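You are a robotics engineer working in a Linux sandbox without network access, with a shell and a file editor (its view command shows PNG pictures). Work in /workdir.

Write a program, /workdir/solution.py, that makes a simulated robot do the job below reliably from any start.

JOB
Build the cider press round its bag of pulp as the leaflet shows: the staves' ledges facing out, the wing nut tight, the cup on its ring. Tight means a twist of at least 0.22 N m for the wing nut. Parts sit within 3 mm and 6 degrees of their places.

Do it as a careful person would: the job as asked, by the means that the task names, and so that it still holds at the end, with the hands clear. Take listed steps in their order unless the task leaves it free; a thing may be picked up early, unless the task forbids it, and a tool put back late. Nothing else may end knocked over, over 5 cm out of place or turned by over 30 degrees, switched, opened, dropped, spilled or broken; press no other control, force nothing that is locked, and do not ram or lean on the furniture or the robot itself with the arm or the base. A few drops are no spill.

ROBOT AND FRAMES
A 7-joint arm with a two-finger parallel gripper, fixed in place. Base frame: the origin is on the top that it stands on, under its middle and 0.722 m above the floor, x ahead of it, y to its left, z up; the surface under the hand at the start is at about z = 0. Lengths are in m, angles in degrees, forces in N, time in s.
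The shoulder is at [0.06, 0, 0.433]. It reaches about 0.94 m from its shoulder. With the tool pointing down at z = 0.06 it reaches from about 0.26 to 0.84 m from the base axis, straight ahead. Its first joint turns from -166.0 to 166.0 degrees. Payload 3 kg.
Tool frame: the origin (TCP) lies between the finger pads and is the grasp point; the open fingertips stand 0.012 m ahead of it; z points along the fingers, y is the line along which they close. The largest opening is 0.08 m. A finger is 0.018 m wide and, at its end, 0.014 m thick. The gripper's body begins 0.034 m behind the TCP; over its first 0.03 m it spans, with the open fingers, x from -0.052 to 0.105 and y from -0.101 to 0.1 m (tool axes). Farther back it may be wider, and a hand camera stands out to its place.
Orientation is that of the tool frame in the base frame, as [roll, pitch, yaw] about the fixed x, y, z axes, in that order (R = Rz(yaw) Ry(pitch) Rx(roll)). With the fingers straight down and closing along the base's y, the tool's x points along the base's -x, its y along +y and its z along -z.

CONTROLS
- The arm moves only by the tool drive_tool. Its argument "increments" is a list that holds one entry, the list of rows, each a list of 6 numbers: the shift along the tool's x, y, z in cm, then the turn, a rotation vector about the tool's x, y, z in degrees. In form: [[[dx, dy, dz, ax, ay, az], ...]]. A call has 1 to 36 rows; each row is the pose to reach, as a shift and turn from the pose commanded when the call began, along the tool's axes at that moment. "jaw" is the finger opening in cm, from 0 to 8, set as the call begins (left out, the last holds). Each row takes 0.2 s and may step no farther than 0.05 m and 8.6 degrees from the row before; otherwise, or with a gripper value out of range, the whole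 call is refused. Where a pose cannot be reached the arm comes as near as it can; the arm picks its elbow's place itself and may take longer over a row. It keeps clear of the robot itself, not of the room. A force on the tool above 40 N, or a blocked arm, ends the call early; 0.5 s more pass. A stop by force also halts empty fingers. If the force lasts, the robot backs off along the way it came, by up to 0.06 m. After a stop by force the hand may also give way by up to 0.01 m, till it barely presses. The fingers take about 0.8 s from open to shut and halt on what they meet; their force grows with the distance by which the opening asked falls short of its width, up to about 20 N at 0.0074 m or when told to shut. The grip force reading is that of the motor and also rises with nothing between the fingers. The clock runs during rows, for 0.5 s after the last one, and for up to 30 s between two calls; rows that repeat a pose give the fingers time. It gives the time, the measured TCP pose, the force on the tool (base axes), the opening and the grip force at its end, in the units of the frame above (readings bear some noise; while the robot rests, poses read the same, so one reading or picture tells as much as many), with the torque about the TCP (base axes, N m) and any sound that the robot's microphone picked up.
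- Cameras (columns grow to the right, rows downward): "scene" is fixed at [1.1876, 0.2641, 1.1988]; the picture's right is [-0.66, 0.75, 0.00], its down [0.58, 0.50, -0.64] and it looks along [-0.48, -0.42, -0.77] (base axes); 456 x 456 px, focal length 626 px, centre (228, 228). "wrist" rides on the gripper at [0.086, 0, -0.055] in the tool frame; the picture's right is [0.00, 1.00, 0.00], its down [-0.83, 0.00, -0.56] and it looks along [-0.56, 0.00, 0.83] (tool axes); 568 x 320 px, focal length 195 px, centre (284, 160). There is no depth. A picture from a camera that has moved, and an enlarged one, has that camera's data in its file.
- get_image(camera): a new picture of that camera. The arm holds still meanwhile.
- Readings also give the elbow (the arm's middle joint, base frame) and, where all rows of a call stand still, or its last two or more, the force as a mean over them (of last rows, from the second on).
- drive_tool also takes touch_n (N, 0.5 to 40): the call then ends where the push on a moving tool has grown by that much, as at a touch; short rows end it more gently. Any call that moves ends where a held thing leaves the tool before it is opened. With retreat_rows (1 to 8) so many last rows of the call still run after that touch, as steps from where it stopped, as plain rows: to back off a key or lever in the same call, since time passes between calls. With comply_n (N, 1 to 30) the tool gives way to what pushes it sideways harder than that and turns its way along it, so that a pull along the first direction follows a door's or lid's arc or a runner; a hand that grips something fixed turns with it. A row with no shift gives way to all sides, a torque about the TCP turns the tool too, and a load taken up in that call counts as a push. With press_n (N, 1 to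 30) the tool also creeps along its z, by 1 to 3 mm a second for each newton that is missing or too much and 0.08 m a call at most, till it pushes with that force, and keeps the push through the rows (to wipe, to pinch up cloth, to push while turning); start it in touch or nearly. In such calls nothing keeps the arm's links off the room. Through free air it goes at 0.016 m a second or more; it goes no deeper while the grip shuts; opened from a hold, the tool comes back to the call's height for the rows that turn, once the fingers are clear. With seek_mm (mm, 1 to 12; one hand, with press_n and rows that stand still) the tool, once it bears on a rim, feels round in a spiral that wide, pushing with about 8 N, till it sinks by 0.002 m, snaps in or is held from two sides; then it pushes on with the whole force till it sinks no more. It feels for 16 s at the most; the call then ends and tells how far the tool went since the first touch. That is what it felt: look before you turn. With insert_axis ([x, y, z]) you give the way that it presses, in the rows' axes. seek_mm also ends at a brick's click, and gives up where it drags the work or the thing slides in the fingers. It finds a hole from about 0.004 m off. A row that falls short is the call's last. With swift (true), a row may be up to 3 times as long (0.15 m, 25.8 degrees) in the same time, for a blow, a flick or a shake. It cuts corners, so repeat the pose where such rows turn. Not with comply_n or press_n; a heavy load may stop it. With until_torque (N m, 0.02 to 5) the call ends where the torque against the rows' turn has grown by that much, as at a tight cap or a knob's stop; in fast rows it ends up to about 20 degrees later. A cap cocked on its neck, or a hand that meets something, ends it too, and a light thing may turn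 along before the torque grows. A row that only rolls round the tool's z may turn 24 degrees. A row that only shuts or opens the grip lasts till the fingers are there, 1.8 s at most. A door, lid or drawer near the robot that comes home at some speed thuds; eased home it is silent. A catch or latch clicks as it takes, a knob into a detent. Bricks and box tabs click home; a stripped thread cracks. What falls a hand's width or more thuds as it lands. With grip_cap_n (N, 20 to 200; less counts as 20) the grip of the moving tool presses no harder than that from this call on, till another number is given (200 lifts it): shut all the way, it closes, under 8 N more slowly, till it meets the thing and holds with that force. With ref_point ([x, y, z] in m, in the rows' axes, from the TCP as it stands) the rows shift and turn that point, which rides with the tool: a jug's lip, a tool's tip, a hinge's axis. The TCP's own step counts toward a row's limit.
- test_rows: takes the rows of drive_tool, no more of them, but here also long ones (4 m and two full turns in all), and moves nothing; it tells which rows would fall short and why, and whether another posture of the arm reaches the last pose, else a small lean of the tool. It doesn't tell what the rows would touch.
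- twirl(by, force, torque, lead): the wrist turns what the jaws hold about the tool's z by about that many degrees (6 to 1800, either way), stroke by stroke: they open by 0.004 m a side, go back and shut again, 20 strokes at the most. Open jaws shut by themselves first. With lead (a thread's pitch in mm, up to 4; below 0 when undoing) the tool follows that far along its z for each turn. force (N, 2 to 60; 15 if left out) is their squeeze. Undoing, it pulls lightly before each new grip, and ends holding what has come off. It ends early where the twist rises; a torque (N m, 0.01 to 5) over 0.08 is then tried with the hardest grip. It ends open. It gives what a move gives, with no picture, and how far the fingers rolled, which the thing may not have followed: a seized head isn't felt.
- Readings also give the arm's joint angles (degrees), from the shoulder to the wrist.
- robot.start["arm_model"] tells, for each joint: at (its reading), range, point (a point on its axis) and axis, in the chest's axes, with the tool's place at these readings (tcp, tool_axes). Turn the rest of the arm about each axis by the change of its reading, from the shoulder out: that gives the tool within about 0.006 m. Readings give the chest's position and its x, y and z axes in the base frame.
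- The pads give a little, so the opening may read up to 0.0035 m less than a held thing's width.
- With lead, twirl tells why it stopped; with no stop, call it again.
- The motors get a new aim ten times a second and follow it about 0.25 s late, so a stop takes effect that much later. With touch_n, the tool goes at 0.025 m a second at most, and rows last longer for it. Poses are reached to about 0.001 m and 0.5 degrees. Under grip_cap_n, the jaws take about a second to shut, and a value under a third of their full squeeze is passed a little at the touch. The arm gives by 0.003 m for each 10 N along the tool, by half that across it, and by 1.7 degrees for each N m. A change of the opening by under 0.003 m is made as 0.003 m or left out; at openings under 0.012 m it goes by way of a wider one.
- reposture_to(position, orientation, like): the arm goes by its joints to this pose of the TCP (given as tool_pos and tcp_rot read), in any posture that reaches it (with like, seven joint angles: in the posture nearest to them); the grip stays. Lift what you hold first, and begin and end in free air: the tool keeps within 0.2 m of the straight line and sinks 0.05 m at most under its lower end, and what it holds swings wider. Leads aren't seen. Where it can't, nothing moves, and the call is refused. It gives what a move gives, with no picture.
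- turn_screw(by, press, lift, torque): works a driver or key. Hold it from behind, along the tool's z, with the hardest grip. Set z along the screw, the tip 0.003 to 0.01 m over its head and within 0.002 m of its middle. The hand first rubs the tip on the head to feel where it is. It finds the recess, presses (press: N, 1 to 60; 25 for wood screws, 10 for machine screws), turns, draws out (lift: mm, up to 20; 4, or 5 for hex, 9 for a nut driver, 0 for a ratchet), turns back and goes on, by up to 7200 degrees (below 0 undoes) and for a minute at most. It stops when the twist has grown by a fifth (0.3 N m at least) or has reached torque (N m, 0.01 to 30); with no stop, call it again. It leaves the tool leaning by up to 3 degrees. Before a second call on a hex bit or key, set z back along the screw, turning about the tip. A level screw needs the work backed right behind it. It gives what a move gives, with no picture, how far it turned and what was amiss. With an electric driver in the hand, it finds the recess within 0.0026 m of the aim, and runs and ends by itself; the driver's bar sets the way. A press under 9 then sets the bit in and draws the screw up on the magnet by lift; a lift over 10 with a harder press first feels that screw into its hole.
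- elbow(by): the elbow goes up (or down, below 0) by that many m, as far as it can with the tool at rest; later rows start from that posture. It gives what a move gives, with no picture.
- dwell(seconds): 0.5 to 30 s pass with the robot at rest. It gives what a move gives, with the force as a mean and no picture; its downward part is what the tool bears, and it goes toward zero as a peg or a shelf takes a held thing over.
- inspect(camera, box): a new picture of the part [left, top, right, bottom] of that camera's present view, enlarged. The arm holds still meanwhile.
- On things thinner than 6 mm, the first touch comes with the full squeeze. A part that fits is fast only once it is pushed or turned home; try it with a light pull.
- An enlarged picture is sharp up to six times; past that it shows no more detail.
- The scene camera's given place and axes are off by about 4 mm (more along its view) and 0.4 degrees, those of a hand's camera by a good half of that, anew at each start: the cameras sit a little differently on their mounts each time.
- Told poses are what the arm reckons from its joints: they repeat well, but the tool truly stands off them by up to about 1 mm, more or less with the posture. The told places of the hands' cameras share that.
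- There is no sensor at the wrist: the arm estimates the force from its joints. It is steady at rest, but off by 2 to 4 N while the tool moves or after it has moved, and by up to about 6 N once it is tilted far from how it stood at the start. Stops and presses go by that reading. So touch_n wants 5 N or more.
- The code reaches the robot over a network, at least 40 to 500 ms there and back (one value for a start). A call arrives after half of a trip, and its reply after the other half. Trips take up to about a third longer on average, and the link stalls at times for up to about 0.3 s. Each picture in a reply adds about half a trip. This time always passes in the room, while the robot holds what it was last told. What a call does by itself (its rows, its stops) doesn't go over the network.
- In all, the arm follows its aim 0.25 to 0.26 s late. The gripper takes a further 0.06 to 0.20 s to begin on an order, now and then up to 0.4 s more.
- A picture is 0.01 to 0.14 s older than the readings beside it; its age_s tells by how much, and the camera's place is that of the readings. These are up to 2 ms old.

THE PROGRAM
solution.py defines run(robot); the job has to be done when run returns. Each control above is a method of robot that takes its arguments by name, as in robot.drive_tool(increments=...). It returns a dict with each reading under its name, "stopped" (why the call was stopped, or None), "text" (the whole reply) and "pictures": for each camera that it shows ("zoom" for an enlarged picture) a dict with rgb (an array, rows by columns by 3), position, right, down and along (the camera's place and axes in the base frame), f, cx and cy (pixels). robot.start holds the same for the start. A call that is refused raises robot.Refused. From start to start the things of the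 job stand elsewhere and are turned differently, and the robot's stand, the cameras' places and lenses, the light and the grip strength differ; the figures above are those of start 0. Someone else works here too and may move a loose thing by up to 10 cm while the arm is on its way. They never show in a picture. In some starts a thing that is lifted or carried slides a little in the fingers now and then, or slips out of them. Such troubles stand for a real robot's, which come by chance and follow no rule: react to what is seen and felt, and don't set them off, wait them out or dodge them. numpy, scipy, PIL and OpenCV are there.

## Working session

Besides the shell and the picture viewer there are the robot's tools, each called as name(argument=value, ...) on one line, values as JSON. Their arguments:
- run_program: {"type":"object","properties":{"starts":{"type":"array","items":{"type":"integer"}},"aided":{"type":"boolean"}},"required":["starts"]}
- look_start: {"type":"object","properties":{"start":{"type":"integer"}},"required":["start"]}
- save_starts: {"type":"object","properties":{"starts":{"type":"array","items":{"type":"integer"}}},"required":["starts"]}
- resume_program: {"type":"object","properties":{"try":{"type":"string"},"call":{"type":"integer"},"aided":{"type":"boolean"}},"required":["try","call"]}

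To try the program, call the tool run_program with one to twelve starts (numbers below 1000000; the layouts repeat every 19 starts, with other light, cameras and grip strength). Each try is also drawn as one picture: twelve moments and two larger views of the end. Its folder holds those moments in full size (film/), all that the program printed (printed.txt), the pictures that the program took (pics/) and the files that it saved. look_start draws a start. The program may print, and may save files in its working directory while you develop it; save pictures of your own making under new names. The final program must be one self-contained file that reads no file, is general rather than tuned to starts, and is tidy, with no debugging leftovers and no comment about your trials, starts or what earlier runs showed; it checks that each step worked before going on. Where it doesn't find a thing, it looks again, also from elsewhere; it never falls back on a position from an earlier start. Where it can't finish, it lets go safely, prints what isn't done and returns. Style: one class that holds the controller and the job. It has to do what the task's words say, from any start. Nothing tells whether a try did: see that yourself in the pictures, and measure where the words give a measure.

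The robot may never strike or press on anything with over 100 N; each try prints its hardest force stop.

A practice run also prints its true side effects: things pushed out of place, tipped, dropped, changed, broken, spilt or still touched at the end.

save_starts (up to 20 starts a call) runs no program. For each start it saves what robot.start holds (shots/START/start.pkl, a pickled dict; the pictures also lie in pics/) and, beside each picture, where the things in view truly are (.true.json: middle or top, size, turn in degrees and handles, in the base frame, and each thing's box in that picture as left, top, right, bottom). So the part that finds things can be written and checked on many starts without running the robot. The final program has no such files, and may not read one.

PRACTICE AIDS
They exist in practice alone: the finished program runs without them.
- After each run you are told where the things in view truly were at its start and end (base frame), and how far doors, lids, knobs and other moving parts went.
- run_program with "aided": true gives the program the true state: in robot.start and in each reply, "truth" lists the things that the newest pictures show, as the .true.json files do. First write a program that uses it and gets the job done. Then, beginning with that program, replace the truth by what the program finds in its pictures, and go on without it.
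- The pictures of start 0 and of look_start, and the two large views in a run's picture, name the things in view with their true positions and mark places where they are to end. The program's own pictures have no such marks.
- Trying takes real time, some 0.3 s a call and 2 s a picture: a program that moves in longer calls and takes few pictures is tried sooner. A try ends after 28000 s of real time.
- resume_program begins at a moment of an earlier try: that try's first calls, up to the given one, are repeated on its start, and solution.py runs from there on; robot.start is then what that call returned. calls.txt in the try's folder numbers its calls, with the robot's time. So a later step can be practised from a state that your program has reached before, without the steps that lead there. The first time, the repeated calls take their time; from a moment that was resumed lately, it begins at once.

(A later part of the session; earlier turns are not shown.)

```bash
cd /workdir && export OMP_NUM_THREADS=1 OPENBLAS_NUM_THREADS=1 && cat > /tmp/pu4.py <<'E'
import sys; sys.path.insert(0,'/workdir/dev')
from t_cases import *
rng=np.random.default_rng(0)
for a in [CASES[1],CASES[4]]:
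    c,th=case(*a); cl=c.clutter(th); print(a); R=[]; t0=time.time()
    for k in range(30000):
        op=rng.choice([0,0,40,80]); lean=rng.uniform(0,55); A=turn(heading(rng.uniform(0,360)),lean)@turn(Z,rng.uniform(0,360))@turn(X,180)
        H=hand_shape(op); tips=carry(A,H.corners[H.corners[:,2]>0]); low=tips[tips[:,2].argmin()]
        off=rng.uniform(-1,1,2)*[.036,.005]; tool=pose(carry(th.pose,[*off,.02])-low)@A
        r=c.hand_room(tool,op*MM,cl)
        if r<.002: continue
        up=min(c.hand_room(shift(z=h)@tool,op*MM,cl) for h in (.015,.03,.05,.08)); sw=c.hand_room(tool,op*MM,cl,70)
        J=c.postures(shift(z=.08)@tool,tool)
        if len(J):
            t=np.minimum(c.arm_room(J[:,1],cl),c.arm_room(J[:,0],cl)); k=t.argmax()
            R.append((min(t[k]/2,r,max(up,sw)),'room %.1f up %.1f sw %.1f arm %.1f lean %.0f to %.0f op %d off %s xdir %.0f'%(r*1e3,up*1e3,sw*1e3,t[k]*1e3,lean,bearing(-tool[:3,2]),op,(off*1e3).round(),bearing(tool[:3,0])),J[k,1].round(),round(c.strain(J[k]).max(),1)))
    print(len(R),sum(r[0]>.004 for r in R),sum(r[0]>.002 for r in R),time.time()-t0)
    for r in sorted(R,key=lambda r:-r[0])[:10]: print('  ',*r[1:])
E
python3 /tmp/pu4.py
```

```text
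(9, 11, (0.21, -0.01))
1184 143 396 12.933115005493164
   room 12.0 up 20.0 sw 12.0 arm 29.3 lean 21 to 63 op 80 off [-30.   2.] xdir -163 [  16.   39.  -28.  155. -141.    4.  114.] 2.9
   room 12.0 up 11.9 sw 12.1 arm 22.6 lean 6 to -138 op 80 off [33. -4.] xdir -15 [ 66.  36. -20. 162. 154.  25.  90.] 5.9
   room 10.5 up 9.5 sw 10.5 arm 22.2 lean 2 to -178 op 40 off [33. -4.] xdir -16 [ 68.  40. -21. 161. 150.  23.  96.] 5.8
   room 9.9 up 9.9 sw 11.3 arm 26.8 lean 4 to -161 op 80 off [16.  1.] xdir -12 [ 52.  36. -14. 160. 160.  20.  72.] 5.2
   room 10.6 up 10.7 sw 10.6 arm 19.1 lean 10 to -97 op 80 off [25. -3.] xdir -3 [ 27.  32.  -1. 162. 154.  21.  54.] 6.0
   room 8.9 up 13.6 sw 8.9 arm 28.0 lean 22 to -20 op 80 off [32.  0.] xdir 2 [ -9.  44.  31. 155. 120.  -9.  78.] 3.0
   room 11.4 up 20.0 sw 11.4 arm 17.0 lean 47 to 44 op 40 off [34. -2.] xdir 156 [-84. -53. 142. 160.  58.  47.   6.] 5.9
   room 8.4 up 8.9 sw -3.0 arm 17.0 lean 29 to 50 op 80 off [-26.  -1.] xdir -23 [-143.  -48.  142.  154. -133.  -10.  -24.] 3.4
   room 8.4 up 13.5 sw 8.4 arm 19.7 lean 16 to 25 op 80 off [-30.   3.] xdir -159 [  -1.   42.  -21.  147. -148.   -5.  108.] 1.4
   room 8.0 up 5.1 sw 8.0 arm 31.4 lean 47 to 62 op 0 off [28. -2.] xdir 10 [  40.   36.  -12.  162.  -39.   28. -132.] 5.7
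(12, 12, (0.17, 0.18))
125 39 94 8.139575958251953
   room 13.6 up 7.9 sw 13.6 arm 38.2 lean 52 to -44 op 80 off [-2.  3.] xdir -153 [-27.  49.  46. 163.  51.  13. -54.] 6.1
   room 12.6 up 7.2 sw 12.6 arm 22.8 lean 34 to -58 op 80 off [-6. -0.] xdir -171 [ -13.   51.   42.  150.  152.    4. -138.] 1.9
   room 10.8 up 10.2 sw 10.8 arm 39.4 lean 41 to -53 op 80 off [-17.  -2.] xdir -161 [ 151.  -63. -152.  149. -131.   -3.  108.] 4.0
   room 9.8 up 9.9 sw 9.8 arm 42.5 lean 38 to -52 op 80 off [-11.   2.] xdir -158 [ -28.   61.   30.  150. -139.   -1.  114.] 2.2
   room 11.0 up 9.0 sw -0.1 arm 40.2 lean 20 to 12 op 80 off [-15.  -3.] xdir -177 [  33.   43.   -6.  147. -132.  -13. -204.] 1.8
   room 8.7 up 13.5 sw 8.7 arm 33.5 lean 39 to -52 op 80 off [-24.   0.] xdir -157 [ 154.  -62. -150.  148. -137.   -3.  114.] 3.8
   room 8.3 up 4.3 sw 8.3 arm 36.6 lean 34 to -30 op 0 off [0. 2.] xdir -160 [  -4.   56.   21.  139. -159.  -14. -204.] 2.0
   room 7.9 up 7.3 sw 7.9 arm 33.9 lean 46 to -54 op 40 off [-4.  1.] xdir -165 [ 149.  -66. -158.  145. -137.  -11.  114.] 4.1
   room 12.1 up 7.5 sw 5.0 arm 33.1 lean 18 to 6 op 40 off [-2.  3.] xdir -178 [  26.   43.    1.  147. -138.   -9. -198.] 1.3
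   room 7.6 up 7.7 sw 5.0 arm 13.7 lean 18 to -14 op 40 off [-25.  -5.] xdir -151 [ 27.  41.  34. 149. 113.  -5. -84.] 1.5
```

```bash
cd /workdir && export OMP_NUM_THREADS=1 OPENBLAS_NUM_THREADS=1 && python3 - <<'E'
import sys; sys.path.insert(0,'/tmp')
from ed import *
cut('p4b_grips','def presses(',None,'''def presses(name, at, count, rng):
    """Ways to press on a part's top and so drag it: tool pose, opening and whether it can turn the part.

    First come those with both fingertips far apart, then that many by chance with one.
    """
    corners = SHAPES[name].corners
    heights = carry(squared(at), corners)[:, 2]
    top = carry(at, corners[heights > heights.max() - MM])
    middle, axes = top.mean(0), np.linalg.svd(top - top.mean(0))[2][:2]
    size = np.ptp(top @ axes.T, axis=0)
    for tilt, yaw in product(range(-40, 41, 10), () if name in ROUND else (90, 270)):
        attitude = turn(Z, bearing(axes[0]) + yaw) @ turn(Y, tilt) @ turn(X, 180)
        yield pose(middle) @ attitude @ shift(-0.009 * np.sign(tilt), 0, -0.012), np.clip(size[0] - 0.036, 0.012, 0.05), True
    for opening in rng.choice([0, 0.04, 0.08], count):
        attitude = turn(heading(rng.uniform(0, 360)), rng.uniform(0, 45)) @ turn(Z, rng.uniform(0, 360)) @ turn(X, 180)
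        tips = carry(attitude, hand_shape(round(opening / MM)).corners)
        tips = tips[tips[:, 2] < tips[:, 2].min() + 0.0003]
        place = middle + (rng.uniform(-1, 1, 2) * np.clip(size / 2 - 0.007, 0, 0.014 if name in ROUND else 0.03)) @ axes
        yield pose(place - tips.mean(0)) @ attitude, opening, False
''')
cut('p7_plan','''        holds = []
        for tool, opening in presses''','''                tools = list(takewhile''','''        holds = []
        for tool, opening, firm in presses(name, at, int(1000 / self.caution ** 2), self.random):
            room = self.hand_room(tool, opening, clutter, 70)
            joints = self.reach(clutter, tool @ shift(z=-0.08), tool) if room > 0.004 * self.caution and len(holds) < 150 else None
            if joints is not None:
                holds.append((0.01 / room + self.strain(joints).max() + 3 * (1 + tool[2, 2]) - firm, tool, opening, firm))
        holds.sort(key=lambda hold: hold[0])
        for motions, turns in self.slides(name, at, clutter):
            done = 1
            for _, tool, opening, _ in [hold for hold in holds if hold[3] or not turns][:25]:
''')
E
(timeout 550 python3 dev/t_drag.py 0 > /tmp/r1.txt & timeout 550 python3 dev/t_drag.py 1 > /tmp/r2.txt; wait); cat /tmp/r1.txt /tmp/r2.txt
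```

```text
(9, 12, (0.38, -0.23)) | block | [-26.  15. -24.] tilt 0 1s [-38.  37.  -4. 146. -31.  -4.  36.] | PICK 1.8
(10, 12, (0.43, 0.27)) | block | [  0. -30.   0.] tilt 12 4s [ 49.  36. -18. 146. -20.   2.  66.] | [-15. -26. -24.] tilt 10 3s [ 18.  38.  11. 138.  -2.  12.  42.] | [ -8. -13.   0.] tilt 20 1s [ 72.  47. -38. 144. -45. -10. -54.] | PICK 1.9
(12, 12, (0.17, 0.18)) | block | !0.6 | [  0. -30.   0.] tilt 14 4s [  14.   44.   18.  148. -136.    2. -198.] | [  0. -30.   0.] tilt 19 3s [  60.   42.  -18.  148. -143.  -13. -174.] | [ 53. -91.   0.] tilt 32 1s [ -22.   51.   38.  150.  148.   -0. -132.] | PICK 3.2
(13, 12, (0.16, 0.28)) | block | [  0. 105.   0.] tilt 14 1s [  66.   36.    3.  137. -137.    9.    6.] | PICK 0.9
(1, 12, (0.33, 0.1)) | block | [ 15.  -0. -12.] tilt 0 2s [   0.   38.    5.  145. -128.    4.   36.] | PICK 2.8
(4, 12, (0.37, -0.2)) | block | [-39. -23.   0.] tilt 10 1s [ -17.   42.   -7.  130.  128.    0. -102.] | PICK 1.7
(5, 12, (0.13, -0.42)) | block | [ 15.  26. -24.] tilt 10 2s [-61.  46. -28. 136. -65. -20.  78.] | PICK 1.7
(10, 13, (0.2, 0)) | disc | [104. -60.   0.] tilt 28 1s [  41.   50.  -14.  150.  142.   -6. -132.] | PICK 2.0
(9, 11, (0.21, -0.01)) | block | !0.3 | [-38. -65.   0.] tilt 14 7s [ -15.   39.  -16.  153. -135.   -1.  102.] | PICK 4.0
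(11, 12, (0.64, 0.04)) | block | [ 15.  -0. -12.] tilt 20 1s [ -23.   57.   25.   99.  -16.   46. -138.] | PICK 1.5
(15, 12, (0.44, 0.2)) | block | [-39. -23. -36.] tilt 10 1s [ 43.  42. -20. 143. -38. -16.  60.] | PICK 1.5
(13, 10, (0.22, 0.17)) | half plate | [60.  0.  0.] tilt 5 1s [  56.   37.   -7.  146.  140.   -0. -168.] | PICK 1.9
(3, 12, (0.38, -0.15)) | block | [ 7. 13. 12.] tilt 10 3s [-15.  34.  -4. 146.  37.  10. -12.] | PICK 1.3
(4, 11, (0.47, -0.1)) | block | [ -0.  30. -24.] tilt 0 2s [-19.  38.   0. 142. -23.   0.  42.] | PICK 1.7
(16, 13, (0.18, 0)) | disc | [104.  60.   0.] tilt 41 1s [-100.   60.   36.  163.  -77.   46. -144.] | PICK 2.3
```

```bash
cd /workdir && export OMP_NUM_THREADS=1 OPENBLAS_NUM_THREADS=1 && cat > dev/p8_job.py <<'E'

    # ------------------------------------------------------------ finding and measuring

    def calibrate(self, things, spreads, views, reaches):
        """Fits the things together with the place of the camera on its mount."""
        for reach in reaches:
            error = settle_poses(things, spreads, views, self.others(*things), reach * MM, leeway(3, 3, 0.3, 0.3), JITTER)
            self.mount = self.mount @ twisted(np.eye(4), error)
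            for view in views:
                view.pose = view.told @ self.mount

    def find_mat(self, views):
        guess = guess_mat(views)
        mats = [make_thing("mat", guess @ turn(Z, yaw)) for yaw in (0, 180)]
        for mat in mats:
            search_pose(mat, views, self.things, leeway(8, 0, 0, 1), self.random)
            for reach in (0.012, 0.007):
                settle_poses([mat], [leeway(6, 0, 0, 1)], views, self.things, reach, view_spread=leeway(2, 2, 0.2, 0.2))
        self.mat = max(mats, key=lambda mat: edge_support(mat, views, self.things)[0])
        self.things.append(self.mat)
        self.calibrate([self.mat], [leeway(4, 0, 0, 0.5)], views, (8, 5, 3))
        log("mat", self.mat.pose[:3, 3], bearing(self.mat.pose[:3, 0]), edge_support(self.mat, views, self.others(self.mat)), twist_between(np.eye(4), self.mount))

    def views_round(self, points, bearings, margin=0.01, distance=0.38):
        """Pictures of the points from several sides."""
        centre, views = points.mean(0), []
        for side in bearings:
            eyes = [centre + distance * unit(heading(side + aside) * slope + Z)
                    for slope in (0.6, 0.4) for aside in (0, -25, 25)]
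            if self.face(centre, eyes, [0, -0.3, -0.3, -0.3, -0.6, -0.6]):
                views.append(self.snap(points, margin))
        return views

    def table_cells(self):
        return lattice(self.mat.pose @ shift(0, 0.12), 0.66, 0.38, CELL)

    def take_stock(self):
        """Finds the mat, the stand and the parts, and calibrates the hand's camera on them."""
        self.move(shift(z=max(0, 0.38 - self.tool[2, 3])) @ self.aim)
        views = self.survey()
        self.find_mat(views)
        for attempt in range(3):
            counts = {name: count - sum(t.name == name for t in self.things) for name, (count, _) in PARTS.items()}
            wanted = {name: (count, PARTS[name][1]) for name, count in counts.items() if count}
            if wanted:
                views = self.survey(0.04) if attempt else views
                self.things += find_parts(wanted, views, self.table_cells(), self.things, self.mat, self.random)
        self.stand = next((t for t in self.things if t.name == "stand"), None)
        if not self.stand:
            raise Impasse("the stand was not found")
        near = self.views_round(carry(self.stand.pose, TRAY[:-1]), (0, 90, 180, 270))
        self.calibrate([self.mat, self.stand], [leeway(2, 0, 0, 0.2), leeway(3, 2, 1, 1)], views + near, (5, 3, 2, 1.5))
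        self.stand.lost = edge_support(self.stand, near, self.others(self.stand))[0] < LIKELY
        log("stand", show(self.stand.pose), edge_support(self.stand, near, self.others(self.stand)), twist_between(np.eye(4), self.mount))
        for thing in self.loose():
            refit(thing, views, self.things, leeway(1.5, 1, 1, 2), self.random)
        for thing in self.loose():
            self.tell_ends(thing)

    def tell_ends(self, thing):
        """Looks at a lying stave from its sides, to tell its tongue from its foot."""
        if thing.name == "stave" and abs(thing.pose[2, 2]) < 0.7:
            along = bearing(thing.pose[:3, 2])
            views = self.views_round(corners_of(thing), (along + 90, along - 90), distance=0.27)
            if views:
                self.confirm(thing, views, 1.0)

    def loose(self):
        return [t for t in self.others() if t.name in PARTS and t is not self.stand and not t.seat]

    def confirm(self, thing, views=None, bias=1.3):
        """Measures a loose part, by default from where the hand is, and notes if it is not there."""
        views = views or [self.snap(corners_of(thing), 0.02)]
        fit = examine(thing, views, self.others(thing), self.mat, self.random, bias)
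        log("  confirm", thing.name, show(fit.pose), "moved", gap(thing.pose, fit.pose), "support", fit.support, fit.evidence)
        log_view("confirm", views[0], [fit], self.others(thing))
        thing.lost = fit.support < LIKELY
        thing.pose = thing.pose if thing.lost else fit.pose

    def look_round(self, *skipped):
        """Checks in one wide picture that the loose parts near the hand are where they were."""
        view = self.snap()
        for thing in self.loose():
            near = np.linalg.norm(middle_of(thing) - self.tool[:3, 3]) < 0.3
            if near and not any(thing is t for t in skipped) and in_frame(view, corners_of(thing)).all():
                fit = refit(make_thing(thing.name, thing.pose), [view], self.others(thing), leeway(1.5, 0.3, 0.3, 2), self.random)
                log("    round", thing.name, thing.pose[:3, 3], gap(thing.pose, fit.pose), fit.support, fit.evidence)
                thing.lost = fit.evidence > 20 and fit.support < 0.15
                thing.pose = fit.pose if fit.evidence > 20 and fit.support > SURE else thing.pose

    def put(self, thing, at):
        """Notes where a thing is; what sits on the stand goes with it."""
        for rider in self.things:
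            if rider.seat and thing is self.stand:
                rider.pose = at @ inverse(thing.pose) @ rider.pose
        thing.pose = at

    def find_again(self, thing):
        """Looks for a lost thing round where it was, and then over the whole table."""
        known = [t for t in self.others(thing) if not t.lost and not (t.seat and thing is self.stand)]
        centre = pose(middle_of(thing) * (X + Y))
        for whole in (False, True, True):
            if whole:
                views, cells = self.survey(0.04), self.table_cells()
            else:
                views = self.views_round(carry(centre, lathe((130, 20), sides=8) * MM), range(45, 360, 90), thing.shape.radius)
                cells = lattice(centre, 0.18, 0.18, CELL)
            found = find_parts({thing.name: (1, PARTS[thing.name][1])}, views, cells, known, self.mat, self.random)
            log("  search", thing.name, whole, len(views), [(show(t.pose), t.support) for t in found])
            log_views("search", views, found, known)
            if found:
                self.put(thing, found[0].pose)
                thing.lost = False
                self.tell_ends(thing)
                return
        raise Impasse(f"a {thing.name} is lost")

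    def measure_stand(self, across=1.0):
        """Fits the stand, with all that is on it, to a picture from the arm's present posture."""
        view = self.snap(carry(self.stand.pose, TRAY))
        for wide in (across, 4):
            fit = refit(make_thing("stand", self.stand.pose), [view], [t for t in self.things if t is not self.stand],
                        leeway(wide, 0.7, 0.15, wide / 3), self.random)
            log("  stand moved", 1000 * twist_between(self.stand.pose, fit.pose), "support", fit.support, fit.evidence)
            if fit.support > 0.3 or fit.evidence < 25:
                log_view("stand", view, [fit], self.others(self.stand))
                self.put(self.stand, fit.pose)
                return
        log_view("stand", view, [fit], self.others(self.stand))
        self.stand.lost = True
        raise Mishap("the stand was not where it had been")

    def measure_held(self):
        """Measures how the part lies in the fingers; it must not have slid since this was last known."""
        part, before = self.held, self.hold
        part.pose = self.tool @ before
        view, fits = self.snap(corners_of(part)), []
        for slide in (1.2, 4, 9, 9):
            at = view.tool @ before
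            spread = leeway_in_hand(view.tool, at[:3, 3], slide, 1.5 * slide)
            fits.append(refit(make_thing(part.name, at), [view], self.others(), spread, self.random))
            if fits[-1].support > SURE:
                break
        fit = max(fits, key=lambda t: t.support + 0.05 * (t is fits[0]))
        log("  held", part.name, "change", 1000 * twist_between(inverse(self.hold), inverse(fit.pose) @ view.tool), "support", [t.support for t in fits], fit.evidence, self.width)
        log_view("held", view, [fit], self.others())
        part.pose, self.hold = fit.pose, inverse(view.tool) @ fit.pose
        if np.greater(gap(inverse(before), inverse(self.hold)), (0.003, 4)).any():
            raise Mishap(f"the {part.name} slid in the fingers")

    # ------------------------------------------------------------ taking and putting

    def feel(self, target, stride=0.001, force=6):
        """Moves gently toward the target till something is touched; how far short of it the tool stopped."""
        self.move(target, stride=stride, touch_n=force)
        log("  feel", self.stopped, "short", 1000 * (self.tool[:3, 3] - target[:3, 3]), "force", self.force)
        return gap(self.tool, target)[0]

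    def approach(self, thing, tool, opening, joints):
        """Brings the hand close to a pose at a loose part; that pose, as the part is then seen to lie."""
        planned = thing.pose
        self.jaws(opening)
        self.travel(joints)
        self.look_round(thing)
        for back in (0.04, 0.025):
            self.confirm(thing)
            if any(t.lost for t in self.things) or gap(planned, thing.pose)[1] > 20:
                raise Mishap("a part was not where it had been")
            target = thing.pose @ inverse(planned) @ tool
            if self.hand_room(target, opening, self.clutter(thing), 70) < 0.5 * MM:
                raise Mishap(f"the hand has too little room at a {thing.name}")
            self.above = target @ shift(z=-gap(self.above, target)[0])
            self.move(*[self.above] * (back > 0.03), target @ shift(z=-back), stride=0.015)
        return target

    def take(self, move):
        """Grips a part and lifts it."""
        thing, planned = move.thing, move.thing.pose
        tool = self.approach(thing, planned @ move.grip.pose, move.pick.opening, move.pick.joints[0])
        thing.lost = True
        if self.feel(tool, 0.004, 8) > 0.003:
            raise Mishap(f"the fingers met something on their way to a {thing.name}")
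        self.jaws(0)
        log("  gripped", self.width, move.grip.width, self.reply["grip_force"], self.force)
        if abs(self.width - move.grip.width + MM) > min(0.0035, 0.5 * move.grip.width):
            self.jaws(move.pick.opening)
            raise Mishap(f"the fingers did not close on a {thing.name} as they should")
        self.held, self.grip, self.hold = thing, move.grip, inverse(self.tool) @ thing.pose
        lift = [thing.pose @ inverse(planned) @ at @ inverse(self.hold) for at in move.pick.way[-2::-1]]
        thing.lost, self.above = False, lift[-1]
        self.move(*lift, stride=0.015)
        self.measure_held()

    def drag(self, move):
        """Drags a part over the ground with the fingertips pressed on its top."""
        thing = move.thing
        start = self.approach(thing, move.tools[0], move.opening, move.joints[0])
        thing.lost = True
        if self.feel(shift(z=-0.005) @ start, 0.002) > 0.009:
            raise Mishap(f"the fingers met something on their way to a {thing.name}")
        tools = [self.aim @ inverse(move.tools[0]) @ tool for tool in move.tools]
        thing.pose, self.above = tools[-1] @ inverse(tools[0]) @ thing.pose, tools[-1] @ shift(z=-0.08)
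        self.move(*tools[1:], stride=0.004, swing=3, press_n=10)
        log("  dragged", self.stopped, self.force)
        self.move(shift(z=0.006) @ self.aim, self.above)
        self.confirm(thing)

    def release(self, drop):
        """Lets go of the part and draws the hand back."""
        part, self.held = self.held, None
        part.pose, self.above = self.tool @ self.hold, self.aim @ shift(z=-drop.back)
        self.jaws(drop.opening)
        self.move(self.aim @ shift(z=-0.03), stride=0.006)
        self.move(self.above)

    def set_down(self, drop):
        """Stands the held part on a free spot."""
        part, way = self.held, drop.way
        self.move(*[at @ inverse(self.hold) for at in [*way[:-1], shift(z=0.02) @ way[-1]][:len(way)]], stride=0.015)
        self.feel(shift(z=0.004) @ way[-1] @ inverse(self.hold), 0.004, 8)
        self.feel(shift(z=-0.004) @ way[-1] @ inverse(self.hold), force=5)
        self.release(drop)
        self.confirm(part)

    def over(self, place):
        """The tool's pose that has the held part at a pose in the stand's frame."""
        return self.stand.pose @ place @ inverse(self.hold)

    def line_up(self, place):
        """Brings the held part to a pose in the stand's frame, by what the camera sees of both."""
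        for attempt in range(5):
            self.move(pose(RUN_UP) @ self.over(place), stride=0.012)
            self.move(self.over(place), stride=0.003, rest=1)
            self.measure_held()
            self.measure_stand()
            error = twist_between(self.stand.pose @ place, self.held.pose)
            log("  line up", 1000 * error[:3], np.degrees(error[3:]))
            if np.linalg.norm(error[:2]) < (0.5 + 0.1 * attempt) * MM and np.linalg.norm(error[3:]) < np.radians(1):
                return

    def insert(self, way):
        """Takes the held part down the way, given in the stand's frame, till it is felt to be home."""
        for attempt in range(5):
            self.line_up(pose(0.5 * MM * heading(120 * attempt) * (attempt > 1)) @ way[0])
            for place in way[1:-1]:
                self.feel(self.over(place), 0.003, 8)
            home = self.over(way[-1])
            self.feel(pose((self.aim - home)[:3, 3] * (X + Y) * (len(way) < 3) - 0.004 * Z) @ home, force=8)
            log("  seated?", 1000 * (self.tool[:3, 3] - home[:3, 3]))
            if gap(self.tool, home)[0] < 0.003 or self.tool[2, 3] < home[2, 3]:
                return
            self.move(*map(self.over, way[-2::-1]), stride=0.005)
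        raise Mishap(f"the {self.held.name} would not go home")

    def screw_on(self, way, drop):
        """Starts the nut on the spindle and turns it down, half a turn at a time, till it is tight."""
        nut = self.held
        self.move(self.aim @ turn(Z, (-185 - self.joints[6]) / 2), self.aim @ turn(Z, -185 - self.joints[6]), swing=8)
        self.above, yaw = self.aim, bearing((inverse(self.stand.pose) @ self.aim @ self.hold)[:3, 0])
        start, end = (pose(place[:3, 3]) @ turn(Z, yaw) for place in way)
        self.line_up(start)
        log_state(self)
        self.feel(shift(z=-0.01) @ self.over(end))
        for stroke in range(20):
            degrees = 180
            log("  stroke", stroke, "height", 1000 * (inverse(self.stand.pose) @ self.tool @ self.hold)[:3, 3], self.force, self.torque, self.joints)
            for part in range(4):
                self.move(self.aim @ turn(Z, degrees / 4), swing=5, press_n=5, until_torque=0.3)
                log("    turned", self.stopped, 1000 * (inverse(self.stand.pose) @ self.tool @ self.hold)[:3, 3], self.force, self.torque, self.joints[6], self.width)
                if self.stopped:
                    break
            if self.stopped:
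                break
            self.held = None
            self.jaws(drop.opening)
            self.aim = here = self.tool
            self.move(*[here @ shift(z=-0.026) @ turn(Z, -a) for a in (0, 90, 180)], swing=8)
            self.feel(here @ turn(Z, -180), 0.004, 8)
            self.jaws(0)
            self.held = nut
        self.held = nut
        self.release(drop)

    def check_seat(self, part, seat):
        """Measures the part where it was put, and notes whether it sits as it should."""
        self.measure_stand()
        view = self.snap(corners_of(part))
        fits = [refit(t, [view], self.others(part), leeway(1.5, 1, 1, 2), self.random)
                for t in likenesses(make_thing(part.name, part.pose))]
        fit = max(fits, key=lambda t: t.support * (1.5 if t is fits[0] else 1))
        log_view("seat", view, [fit], self.others(part))
        distance, degrees = misfit(self.stand.pose, seat, fit.pose)
        log("  in seat", show(inverse(self.stand.pose) @ fit.pose), distance, degrees, [t.support for t in fits], fit.evidence)
        part.pose, part.lost = fit.pose, fit.support < 0.15 and fit.evidence > 10
        if part.lost or (distance > 0.0025 or degrees > 5) and seat.name != "wing nut":
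            raise Mishap(f"a {part.name} does not sit as it should")
        part.seat = seat

    def deliver(self, goal, seat):
        """Puts the held part in its seat or, if that is not the goal or can't be done now, on a free spot."""
        part = self.held
        drop = self.plan_drop(goal, seat)
        log("  drop", "seat" if drop.goal.seat else "stage", "caution", self.caution, "room", drop.room, drop.joints[1].round())
        self.travel(drop.joints[-1])
        self.measure_held()
        if not drop.goal.seat:
            self.set_down(drop)
            return
        way = [inverse(self.stand.pose) @ at for at in drop.way]
        self.measure_stand(1.5)
        self.move(self.over(way[0]))
        if seat.name == "wing nut":
            self.screw_on(way[1:], drop)
        else:
            self.insert(way[1:])
            self.release(drop)
        self.check_seat(part, seat)

    # ------------------------------------------------------------ the job

    def recover(self):
        """Takes the hand back into free air and finds again whatever was lost from sight or from the fingers."""
        if self.held:
            self.jaws(0)
        if gap(self.aim, self.above)[0] > 0.002:
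            self.move(self.above, stride=0.01, touch_n=15)
        for thing in self.others():
            if thing.lost:
                self.find_again(thing)

    def fill(self, seat):
        """Brings a part to that seat, in as many moves and attempts as it takes."""
        move, self.failed, setbacks = None, [], 0
        for _ in range(16):
            try:
                self.recover()
                if not self.held:
                    things = sorted((t for t in self.loose() if t.name == seat.name),
                                    key=lambda t: (not (move and t is move.thing), -np.linalg.norm(t.pose[:2, 3])))
                    move, setbacks = self.plan(things, seat), 0
                    log_move(self, move, seat)
                    self.take(move) if move.goal else self.drag(move)
                if self.held:
                    self.deliver(move.goal if setbacks < 3 else None, seat)
                if move.thing.seat:
                    return
            except Mishap as mishap:
                print(f"Setback: {mishap}.")
                setbacks += 1
                if move and move.goal and not self.held and not move.thing.lost:
                    self.failed.append(move.grip)
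        raise Impasse(f"no {seat.name} could be brought to its place")

    def build(self):
        self.take_stock()
        for seat in LEAFLET:
            if any(t.seat is seat for t in self.things):
                continue
            self.fill(seat)
            log_state(self)


def run(robot):
    job = CiderPress(robot)
    try:
        job.build()
    except Impasse as e:
        print("IMPASSE", e)
    finally:
        log_state(job)
E
python3 - <<'E'
import sys; sys.path.insert(0,'/tmp')
from ed import *
sub('p4_shapes','pose=at, seat=None)','pose=at, seat=None, lost=False)')
sub('p4_shapes','MAT_HEIGHT = 0.009\n','MAT_HEIGHT = 0.009\nTRAY = np.r_[lathe((88, 60), (88, 80)), [(0, 0, 222)]] * MM\n')
sub('p5_find','def examine(guess, views, known, mat, rng):\n    """The best fit of a part that was proposed at about that pose."""','def examine(guess, views, known, mat, rng, bias=1.0):\n    """The best fit of a part that was proposed at about that pose; another way round must beat it by the bias."""')
sub('p5_find','''    return max((refit(t, views, known, leeway(1.5, 1, 1.5, 3), rng) for t in likenesses(best)), key=lambda t: t.support)''',
'''    fits = [refit(t, views, known, leeway(1.5, 1, 1.5, 3), rng) for t in likenesses(best)]
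    log_likeness(fits, views)
    return max(fits, key=lambda t: t.support * (bias if t is best else 1))''')
open('/workdir/dev/p4b_grips.py','a').write('''

def misfit(stand, seat, at):
    """Distance and angle by which a part at that pose is off its seat on the stand."""
    off = inverse(stand @ seat.pose) @ at
    if seat.name in ("block", "disc", "hoop"):
        off = off @ pose(SHAPES[seat.name].centre) @ pose(-SHAPES[seat.name].centre)
    distance = np.linalg.norm(carry(off, SHAPES[seat.name].centre) - SHAPES[seat.name].centre)
    return distance, angle(off[:3, 2], Z) if len(seat.twins) > 2 else min(gap(off, twin)[1] for twin in seat.twins)
''')
sub('p4b_grips','''    if seat.name in ("block", "disc", "hoop"):
        off = off @ pose(SHAPES[seat.name].centre) @ pose(-SHAPES[seat.name].centre)
''','')
sub('p6_control','Mishap = InterruptedError\n','Mishap, Impasse = InterruptedError, LookupError\n')
sub('p6_control','''        self.caution = 1.0
''','''        self.focal = robot.start["pictures"]["wrist"]["f"]
        self.caution, self.failed = 1.0, []
''')
sub('p6_control','''        self.aim = self.tool

''','''        self.aim = self.above = self.tool

''')
sub('p6_control','''f=self.robot.start["pictures"]["wrist"]["f"],
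                            centre=WRIST_SIZE / 2)''','f=self.focal, centre=WRIST_SIZE / 2)')
sub('p6_control','''        self.reply = reply
''','''        self.reply = reply
        log_stop(self)
        if self.held and self.width < max(self.grip.width - 0.005, 0.3 * self.grip.width):
            part, self.held, self.aim = self.held, None, self.tool
            part.pose, part.lost = self.tool @ self.hold, True
            raise Mishap(f"the {part.name} slipped out of the fingers")
''')
sub('p6_control','''"""Moves the tool in straight lines; False if it was stopped or fell short."""''','''"""Moves the tool in straight lines. Only a move that feels its way (options) may be stopped."""''')
sub('p6_control','''                self.aim = self.tool
                return False
            self.aim = part[-1]
        return True
''','''                self.aim = self.tool
                if options:
                    return
                raise Mishap(f"the hand did not get where it was to go: {self.stopped}")
            self.aim = part[-1]
''')
sub('p6_control','''        try:
            self.note(self.robot.reposture_to(position=target[:3, 3].tolist(), orientation=angles.tolist(),
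                                              like=joints.tolist()))
''','''        try:
            reply = self.robot.reposture_to(position=target[:3, 3].tolist(), orientation=angles.tolist(), like=joints.tolist())
''')
cut('p6_control','''        log_swing(self, joints)''','''    # ------------------------------------------------------------ room for''','''        self.above = None
        self.note(reply)
        log_swing(self, joints)
        arrived = not self.stopped and gap(self.tool, target)[0] < 0.01
        self.aim = self.above = target if arrived else self.tool
        if not arrived:
            raise Mishap(f"the arm was stopped on its way: {self.stopped}")

''')
sub('p8_job','if gap(self.aim, self.above)[0] > 0.002:','if self.above is not None and gap(self.aim, self.above)[0] > 0.002:')
sub('p6_control','''        view.blockers = [Record(shape=finger_shape(round(self.width / MM)), pose=view.tool)]
''','''        view.blockers = [Record(shape=finger_shape(round(self.width / MM)), pose=view.tool)]
''')
sub('p6_control','''        return list(spots)

    def survey(self, spots):
        views, spots = [], list(spots)
''','''        return spots

    def survey(self, scatter=0.0):
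        """Pictures of the whole table from above."""
        views, spots = [], [spot + self.random.normal(0, scatter, 3) * (X + Y) for spot in self.survey_spots()]
''')
sub('p6_control','''                except Mishap:
                    pass
''','''                except Mishap as mishap:
                    print(f"Setback: {mishap}.")
''')
sub('p7_plan','''            if goals[0].seat and not grip.final:
''','''            if goals[0].seat and not grip.final or any(grip is other for other in self.failed):
''')
sub('p7_plan','''    def plan(self, things, seat):''','''    def seats(self, seat):
        """Sites for a part in its seat, each way round that it fits."""
        stand, stations = self.stand.pose, {}
        return [site(stand @ seat.pose @ twin, [[stand @ at @ twin for at in way] for way in seat.ways], seat, stations)
                for twin in seat.twins]

    def plan_drop(self, goal, seat):
        """How to put the part down as it lies in the fingers: at the goal if that can be done, else on a free spot."""
        part, clutter = self.held, self.clutter()
        grip = Record(pose=inverse(self.hold), width=self.grip.width, clear=True)
        choices = [self.seats(seat) if goal.seat else [site(goal.pose)]] if goal else []
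        for attitude in (UPRIGHT, squared(part.pose)) * 3:
            choices.append(self.stages(part, seat, self.free_spot(part, clutter), attitude))
        for sites, self.caution in product(choices, (1.0, 0.6, 0.3)):
            drops = [Record(**vars(drop), goal=place) for place in sites
                     for drop in [self.station(part.name, place.ways or self.ways_to(place.pose, grip), grip, clutter,
                                               bool(place.seat))] if drop]
            for drop in sorted(drops, key=lambda d: d.cost + np.abs(d.joints[-1] - self.joints).max() / 300)[:2]:
                if self.route(self.joints, drop.joints[-1], clutter):
                    return drop
        raise Impasse(f"there is nowhere to put the {part.name} down")

    def plan(self, things, seat):''')
cut('p7_plan','''            stations, clutter = {}, self.clutter(*things)''','''            easiest =''','''            seats, clutter = self.seats(seat), self.clutter(*things)
''')
sub('p7_plan','''                    return move
        return None

    def cramp''','''                    return move
        raise Impasse(f"there is no way to bring a {name} to its place")

    def cramp''')
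E
cat >> dev/dbg.py <<'E'
def log_views(tag,views,things,others):
    for v in views[:4]: log_view(tag,v,things,others)
def log_likeness(fits,views):
    if len(views)<3 and views[0].f>400: print('    likeness',[round(t.support,2) for t in fits])
def log_stop(job):
    if job.stopped and 'changed by as much' not in job.stopped: log('  STOP',job.reply['time'],job.stopped,job.width,job.force)
def log_move(job,m,seat):
    if not m.goal: log('== %.0f'%job.reply['time'],seat.name,'DRAG',show(m.thing.pose),'to',show(m.end),m.opening,m.joints[1].round(),job.caution)
    else: log('== %.0f'%job.reply['time'],seat.name,'seat' if m.goal.seat else 'stage',show(m.thing.pose),'grip',show(m.grip.pose),m.pick.joints[1].round(),m.drop.joints[1].round(),job.caution,'cpu %.0f'%time.process_time())
E
python3 - <<'E'
import sys; sys.path.insert(0,'/tmp')
from ed import *
sub('dbg',"grip=job.grip),","grip=job.grip,start=dict(arm_model=job.robot.start['arm_model'],pictures=job.robot.start['pictures'])),")
sub('resume','CiderPress.take_stock=_load','''CiderPress.take_stock=_load
_init=CiderPress.__init__
def _init2(job,robot):
    robot.start.update(pickle.load(open(open('/workdir/dev/resume.txt').read().strip(),'rb'))['start']); _init(job,robot)
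CiderPress.__init__=_init2''')
cut('t_plan','            t1=time.time(); cand=','            th=m.thing','''            t1=time.time(); cand=sorted((t for t in c.loose() if t.name==seat.name),key=lambda t:(t is not th,-np.linalg.norm(t.pose[:2,3])))
            try: m=c.plan(cand,seat)
            except Impasse: th=cand[0]; txt+='FAIL%s'%th.pose[:3,3].round(2); break
''')
sub('t_plan','range(5)','range(7)')
E
python3 dev/build.py; (nohup tools/plan_all.sh > /tmp/plan_all.txt 2>&1 &) 
```

```text
1813 lines
```

run_program(starts=[8,17], aided=true)

```text
start 8: the program ran to its end; ended at 1548 s after 1089 calls; force stops 1, the hardest at 40 N; side effects: cp cup is still touched; picture: runs/015_start8/film.png
truly, at the start (base frame, m): press stand middle [0.299, 0.347, 0.12], turned -90.0 degrees; stave middle [0.136, 0.78, 0.062], turned -128.0 degrees; stave middle [0.141, 0.672, 0.062], turned -163.0 degrees; stave middle [0.204, 0.812, 0.062], turned 122.0 degrees; stave middle [0.33, 0.568, 0.062], turned -164.0 degrees; stave middle [0.418, 0.543, 0.062], turned 41.0 degrees; stave middle [0.073, 0.464, 0.016], turned -26.0 degrees; stave middle [0.455, 0.426, 0.062], turned -40.0 degrees; stave middle [0.459, 0.619, 0.062], turned -8.0 degrees; hoop middle [0.351, 0.743, 0.017], turned 79.0 degrees; half plate middle [0.12, 0.294, 0.021], turned 89.0 degrees; half plate middle [0.209, 0.074, 0.023], turned -90.0 degrees; packing block middle [0.152, 0.377, 0.019], turned -110.0 degrees; packing block middle [0.389, 0.098, 0.019], turned -105.0 degrees; iron disc middle [0.266, -0.004, 0.015], turned 12.0 degrees; enamel cup middle [0.251, -0.104, 0.027], turned -12.0 degrees
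truly, at the end (base frame, m): press stand middle [0.299, 0.348, 0.12], turned -90.0 degrees; stave middle [0.299, 0.315, 0.128], turned 0.0 degrees; stave middle [0.298, 0.436, 0.128], turned -180.0 degrees; stave middle [0.341, 0.333, 0.128], turned 45.0 degrees; stave middle [0.256, 0.332, 0.128], turned -45.0 degrees; stave middle [0.238, 0.375, 0.128], turned -90.0 degrees; stave middle [0.255, 0.418, 0.128], turned -135.0 degrees; stave middle [0.341, 0.418, 0.128], turned 135.0 degrees; stave middle [0.359, 0.376, 0.128], turned 90.0 degrees; hoop middle [0.298, 0.374, 0.166], turned -89.0 degrees; half plate middle [0.299, 0.406, 0.169], turned 89.0 degrees; half plate middle [0.298, 0.344, 0.169], turned -91.0 degrees; packing block middle [0.279, 0.377, 0.193], turned 88.0 degrees; packing block middle [0.324, 0.364, 0.193], turned 68.0 degrees; iron disc middle [0.299, 0.375, 0.209], turned 103.0 degrees; enamel cup middle [0.303, 0.214, 0.113], turned -44.0 degrees
CH short [-0.54  0.69  7.18] force [ 1.6 -1.3  0.2]
  seated? [-0.54  0.69  3.18]
  held cup change [ 0.13  0.16 -0.01  0.05  2.4  -2.21] support [0.67] 33.37 0.0514
   [view 301]
  stand moved [ 0.29 -0.03 -0.04 -0.09  0.27  0.56] support 0.39 5.98
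   [view 302]
  line up [-0.56 -1.32  0.12] [-0.18  0.05  0.14]
  held cup change [-0.04 -0.1  -0.14 -4.61  3.02 -0.11] support [0.68] 33.34 0.0514
   [view 303]
  stand moved [ 0.24  0.01 -0.05 -0.13  0.23  0.62] support 0.41 6.42
   [view 304]
  line up [-0.15  0.14  0.11] [ 0.14  0.14 -0.39]
  feel None short [-0.74  1.31 -0.2 ] force [ 1.2 -1.1 -1.8]
  feel stopped in row 5: TOUCH short [-0.64  1.2   7.6 ] force [ 1.6 -0.8 -0.4]
  seated? [-0.64  1.2   3.6 ]
  held cup change [-0.02 -0.04 -0.09 -3.1   1.77 -0.01] support [0.65] 33.33 0.0514
   [view 305]
  stand moved [-1.05 -0.11  0.22 -0.1  -0.44 -2.28] support 0.5 9.26
   [view 306]
  line up [ 1.81 -0.97 -0.14] [-0.02 -0.08  0.22]
  held cup change [-0.    0.    0.03  0.62 -1.64 -0.04] support [0.63] 33.34 0.0514
   [view 307]
  stand moved [-0.17 -0.08  0.17 -0.13 -0.04 -0.23] support 0.48 10.45
   [view 308]
  line up [ 0.2 -0.1 -0. ] [-0.07 -0.04 -0.24]
  feel None short [-1.02  0.44 -0.67] force [ 2.   0.3 -1.8]
  feel stopped in row 5: TOUCH short [-1.03  0.23  7.13] force [ 1.9  0.3 -1.7]
  seated? [-1.03  0.23  3.13]
  held cup change [ 0.07  0.05  0.01  0.36  0.84 -1.04] support [0.66] 33.33 0.0514
   [view 309]
  stand moved [-0.05  0.07 -0.11  0.09  0.09  0.17] support 0.49 9.27
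   [view 310]
  line up [-0.05 -0.33  0.09] [-0.21  0.03  0.18]
  feel None short [-0.3   0.59  0.64] force [ 1.5 -0.5 -0.1]
  feel stopped in row 5: TOUCH short [-0.1   0.68  7.34] force [ 1.8 -0.1  0.7]
  seated? [-0.1   0.68  3.34]
  held cup change [ 0.06  0.07  0.02  2.91  0.23 -2.11] support [0.63] 33.34 0.0514
   [view 311]
  stand moved [ 0.06  0.02 -0.07 -0.08  0.31  0.45] support 0.52 9.27
   [view 312]
  line up [-0.17 -0.79 -0.08] [-0.25 -0.13 -0.23]
  held cup change [-0.09 -0.08  0.06  0.56 -4.29  1.09] support [0.65] 33.36 0.0514
   [view 313]
  stand moved [-0.2   0.03 -0.02  0.08 -0.18 -0.49] support 0.33 4.11
   [view 314]
  line up [ 0.3  -0.25  0.4 ] [-0.1   0.36  0.24]
  feel None short [-0.75  0.87 -0.15] force [ 1.  -1.5 -2.1]
  feel stopped in row 5: TOUCH short [-0.85  0.66  7.05] force [ 1.  -1.7 -1. ]
  seated? [-0.85  0.66  3.05]
Setback: the cup would not go home.
IMPASSE there is nowhere to put the cup down
## state 17 time 1548.3 cpu 108

start 17: the program ran to its end; ended at 890 s after 694 calls; force stops 0; side effects: none; picture: runs/015_start17/film.png
truly, at the start (base frame, m): press stand middle [0.299, 0.347, 0.12], turned -90.0 degrees; stave middle [0.181, 0.775, 0.062], turned -155.0 degrees; stave middle [0.161, 0.699, 0.062], turned 162.0 degrees; stave middle [0.29, 0.772, 0.062], turned 180.0 degrees; stave middle [0.337, 0.516, 0.062], turned 5.0 degrees; stave middle [0.234, 0.501, 0.062], turned -33.0 degrees; stave middle [0.282, 0.808, 0.062], turned -99.0 degrees; stave middle [0.067, 0.77, 0.007], turned -99.0 degrees; stave middle [0.171, 0.368, 0.062], turned -118.0 degrees; hoop middle [0.422, 0.695, 0.017], turned -108.0 degrees; half plate middle [0.209, 0.156, 0.023], turned -90.0 degrees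; half plate middle [0.122, 0.27, 0.021], turned 128.0 degrees; packing block middle [0.301, 0.14, 0.019], turned -90.0 degrees; packing block middle [0.281, -0.017, 0.019], turned -166.0 degrees; iron disc middle [0.256, -0.104, 0.015], turned 113.0 degrees; enamel cup middle [0.406, -0.031, 0.027], turned 100.0 degrees
truly, at the end (base frame, m): press stand middle [0.299, 0.347, 0.12], turned -90.0 degrees; stave middle [0.299, 0.314, 0.128], turned 0.0 degrees; stave middle [0.36, 0.375, 0.128], turned 90.0 degrees; stave middle [0.342, 0.418, 0.128], turned 135.0 degrees; stave middle [0.299, 0.436, 0.128], turned 179.0 degrees; stave middle [0.257, 0.418, 0.128], turned -135.0 degrees; stave middle [0.342, 0.332, 0.128], turned 45.0 degrees; stave middle [0.044, 0.499, 0.007], turned -66.0 degrees; stave middle [0.239, 0.375, 0.128], turned -90.0 degrees; hoop middle [0.422, 0.695, 0.017], turned -108.0 degrees; half plate middle [0.209, 0.156, 0.023], turned -90.0 degrees; half plate middle [0.122, 0.27, 0.021], turned 128.0 degrees; packing block middle [0.301, 0.14, 0.019], turned -90.0 degrees; iron disc middle [0.256, -0.104, 0.015], turned 113.0 degrees; enamel cup middle [0.406, -0.031, 0.027], turned 100.0 degrees; green work board middle [0.394, 0.35, 0.013], turned -90.0 degrees
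UCH short [-0.17 -0.7   2.18] force [ 0.3 -0.3  0.8]
    likeness [0.87, 0.83, 0.37, 0.53]
  confirm stave [ -6.1 525.1   4.8][-178.2   89.3  175.5] moved [0.002, 0.73] support 0.87 49.83
   [view 181]
== 838 stave stage [ -6.1 525.1   4.8][-178.2   89.3  175.5] grip [-9.5  0.  70. ][180. -90.   0.] [ 88.  47.   1. 124.  -1.   9. -84.] [ 90.  47.  -0. 124.   0.   9. -84.] 1.0 cpu 85
    likeness [0.86, 0.84, 0.38, 0.58]
  confirm stave [ -6.6 524.7   4.4][-175.8   89.3  177.9] moved [0.0008, 0.058] support 0.86 49.39
   [view 182]
  confirm stave [ -6.8 524.4   4.8][-163.    89.5 -169.1] moved [0.0005, 0.3] support 0.78 44.83
   [view 183]
  feel None short [-0.54  0.08  0.12] force [-0.3 -0.4  1.3]
  gripped 0.0313 0.0318 21.6 [-0.3 -0.6  1.4]
  held stave change [ 0.44  0.26  1.34 -5.06 -0.8  -0.79] support [0.6] 34.3 0.0313
   [view 184]
  drop stage caution 1.0 room 0.02 [ 91.  47.  -1. 124.   0.   9. -84.]
  held stave change [ 0.04 -0.04  0.1   0.17  0.04 -0.68] support [0.62] 34.28 0.0313
   [view 185]
  feel None short [0.15 0.34 0.16] force [-0.7 -0.2  0.1]
  feel stopped in row 8: TOUCH short [-0.25 -0.06  2.06] force [ 0.3 -1.   1.4]
    likeness [0.86, 0.82, 0.37, 0.54]
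  confirm stave [ -6.4 525.5   4.8][-179.7   89.2  174. ] moved [0.0018, 0.46] support 0.86 49.62
   [view 186]
== 862 stave stage [ -6.4 525.5   4.8][-179.7   89.2  174. ] grip [-9.5  0.  50. ][180. -90.   0.] [ 91.  47.   1. 123.   2.   9. -84.] [ 92.  46.  -0. 127.   2.   7.  66.] 1.0 cpu 87
    likeness [0.84, 0.77, 0.38, 0.62]
  confirm stave [ -6.1 525.5   4.9][172.1  89.1 165.9] moved [0.0003, 0.14] support 0.84 50.53
   [view 187]
  confirm stave [ -6.2 525.2   5. ][-148.8   89.4 -154.9] moved [0.0003, 0.57] support 0.78 46.87
   [view 188]
  feel None short [-0.3  -0.32  0.08] force [-0.3 -0.2  1.4]
  gripped 0.0313 0.0318 21.3 [-0.2 -0.1  1.4]
  held stave change [ 0.92  0.48  0.63 -8.99  5.09 -0.07] support [0.71] 37.23 0.0313
   [view 189]
  drop stage caution 1.0 room 0.0188 [ 93.  46.  -1. 127.   2.   7.  66.]
  held stave change [ 0.4   0.03 -0.37  3.3   4.7  -1.36] support [0.74] 37.12 0.0313
   [view 190]
  feel None short [-0.53 -0.34  0.14] force [-1.7 -0.9  1.6]
  feel stopped in row 9: TOUCH short [-0.43 -0.54  3.24] force [ 0.3 -0.3  1.1]
    likeness [0.88, 0.84, 0.38, 0.63]
  confirm stave [ 92.3 520.7   5. ][ 81.7  89.8 -74.4] moved [0.001, 0.36] support 0.88 50.31
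   [view 191]
IMPASSE no stave could be brought to its place
## state 8 time 889.7 cpu 88
```

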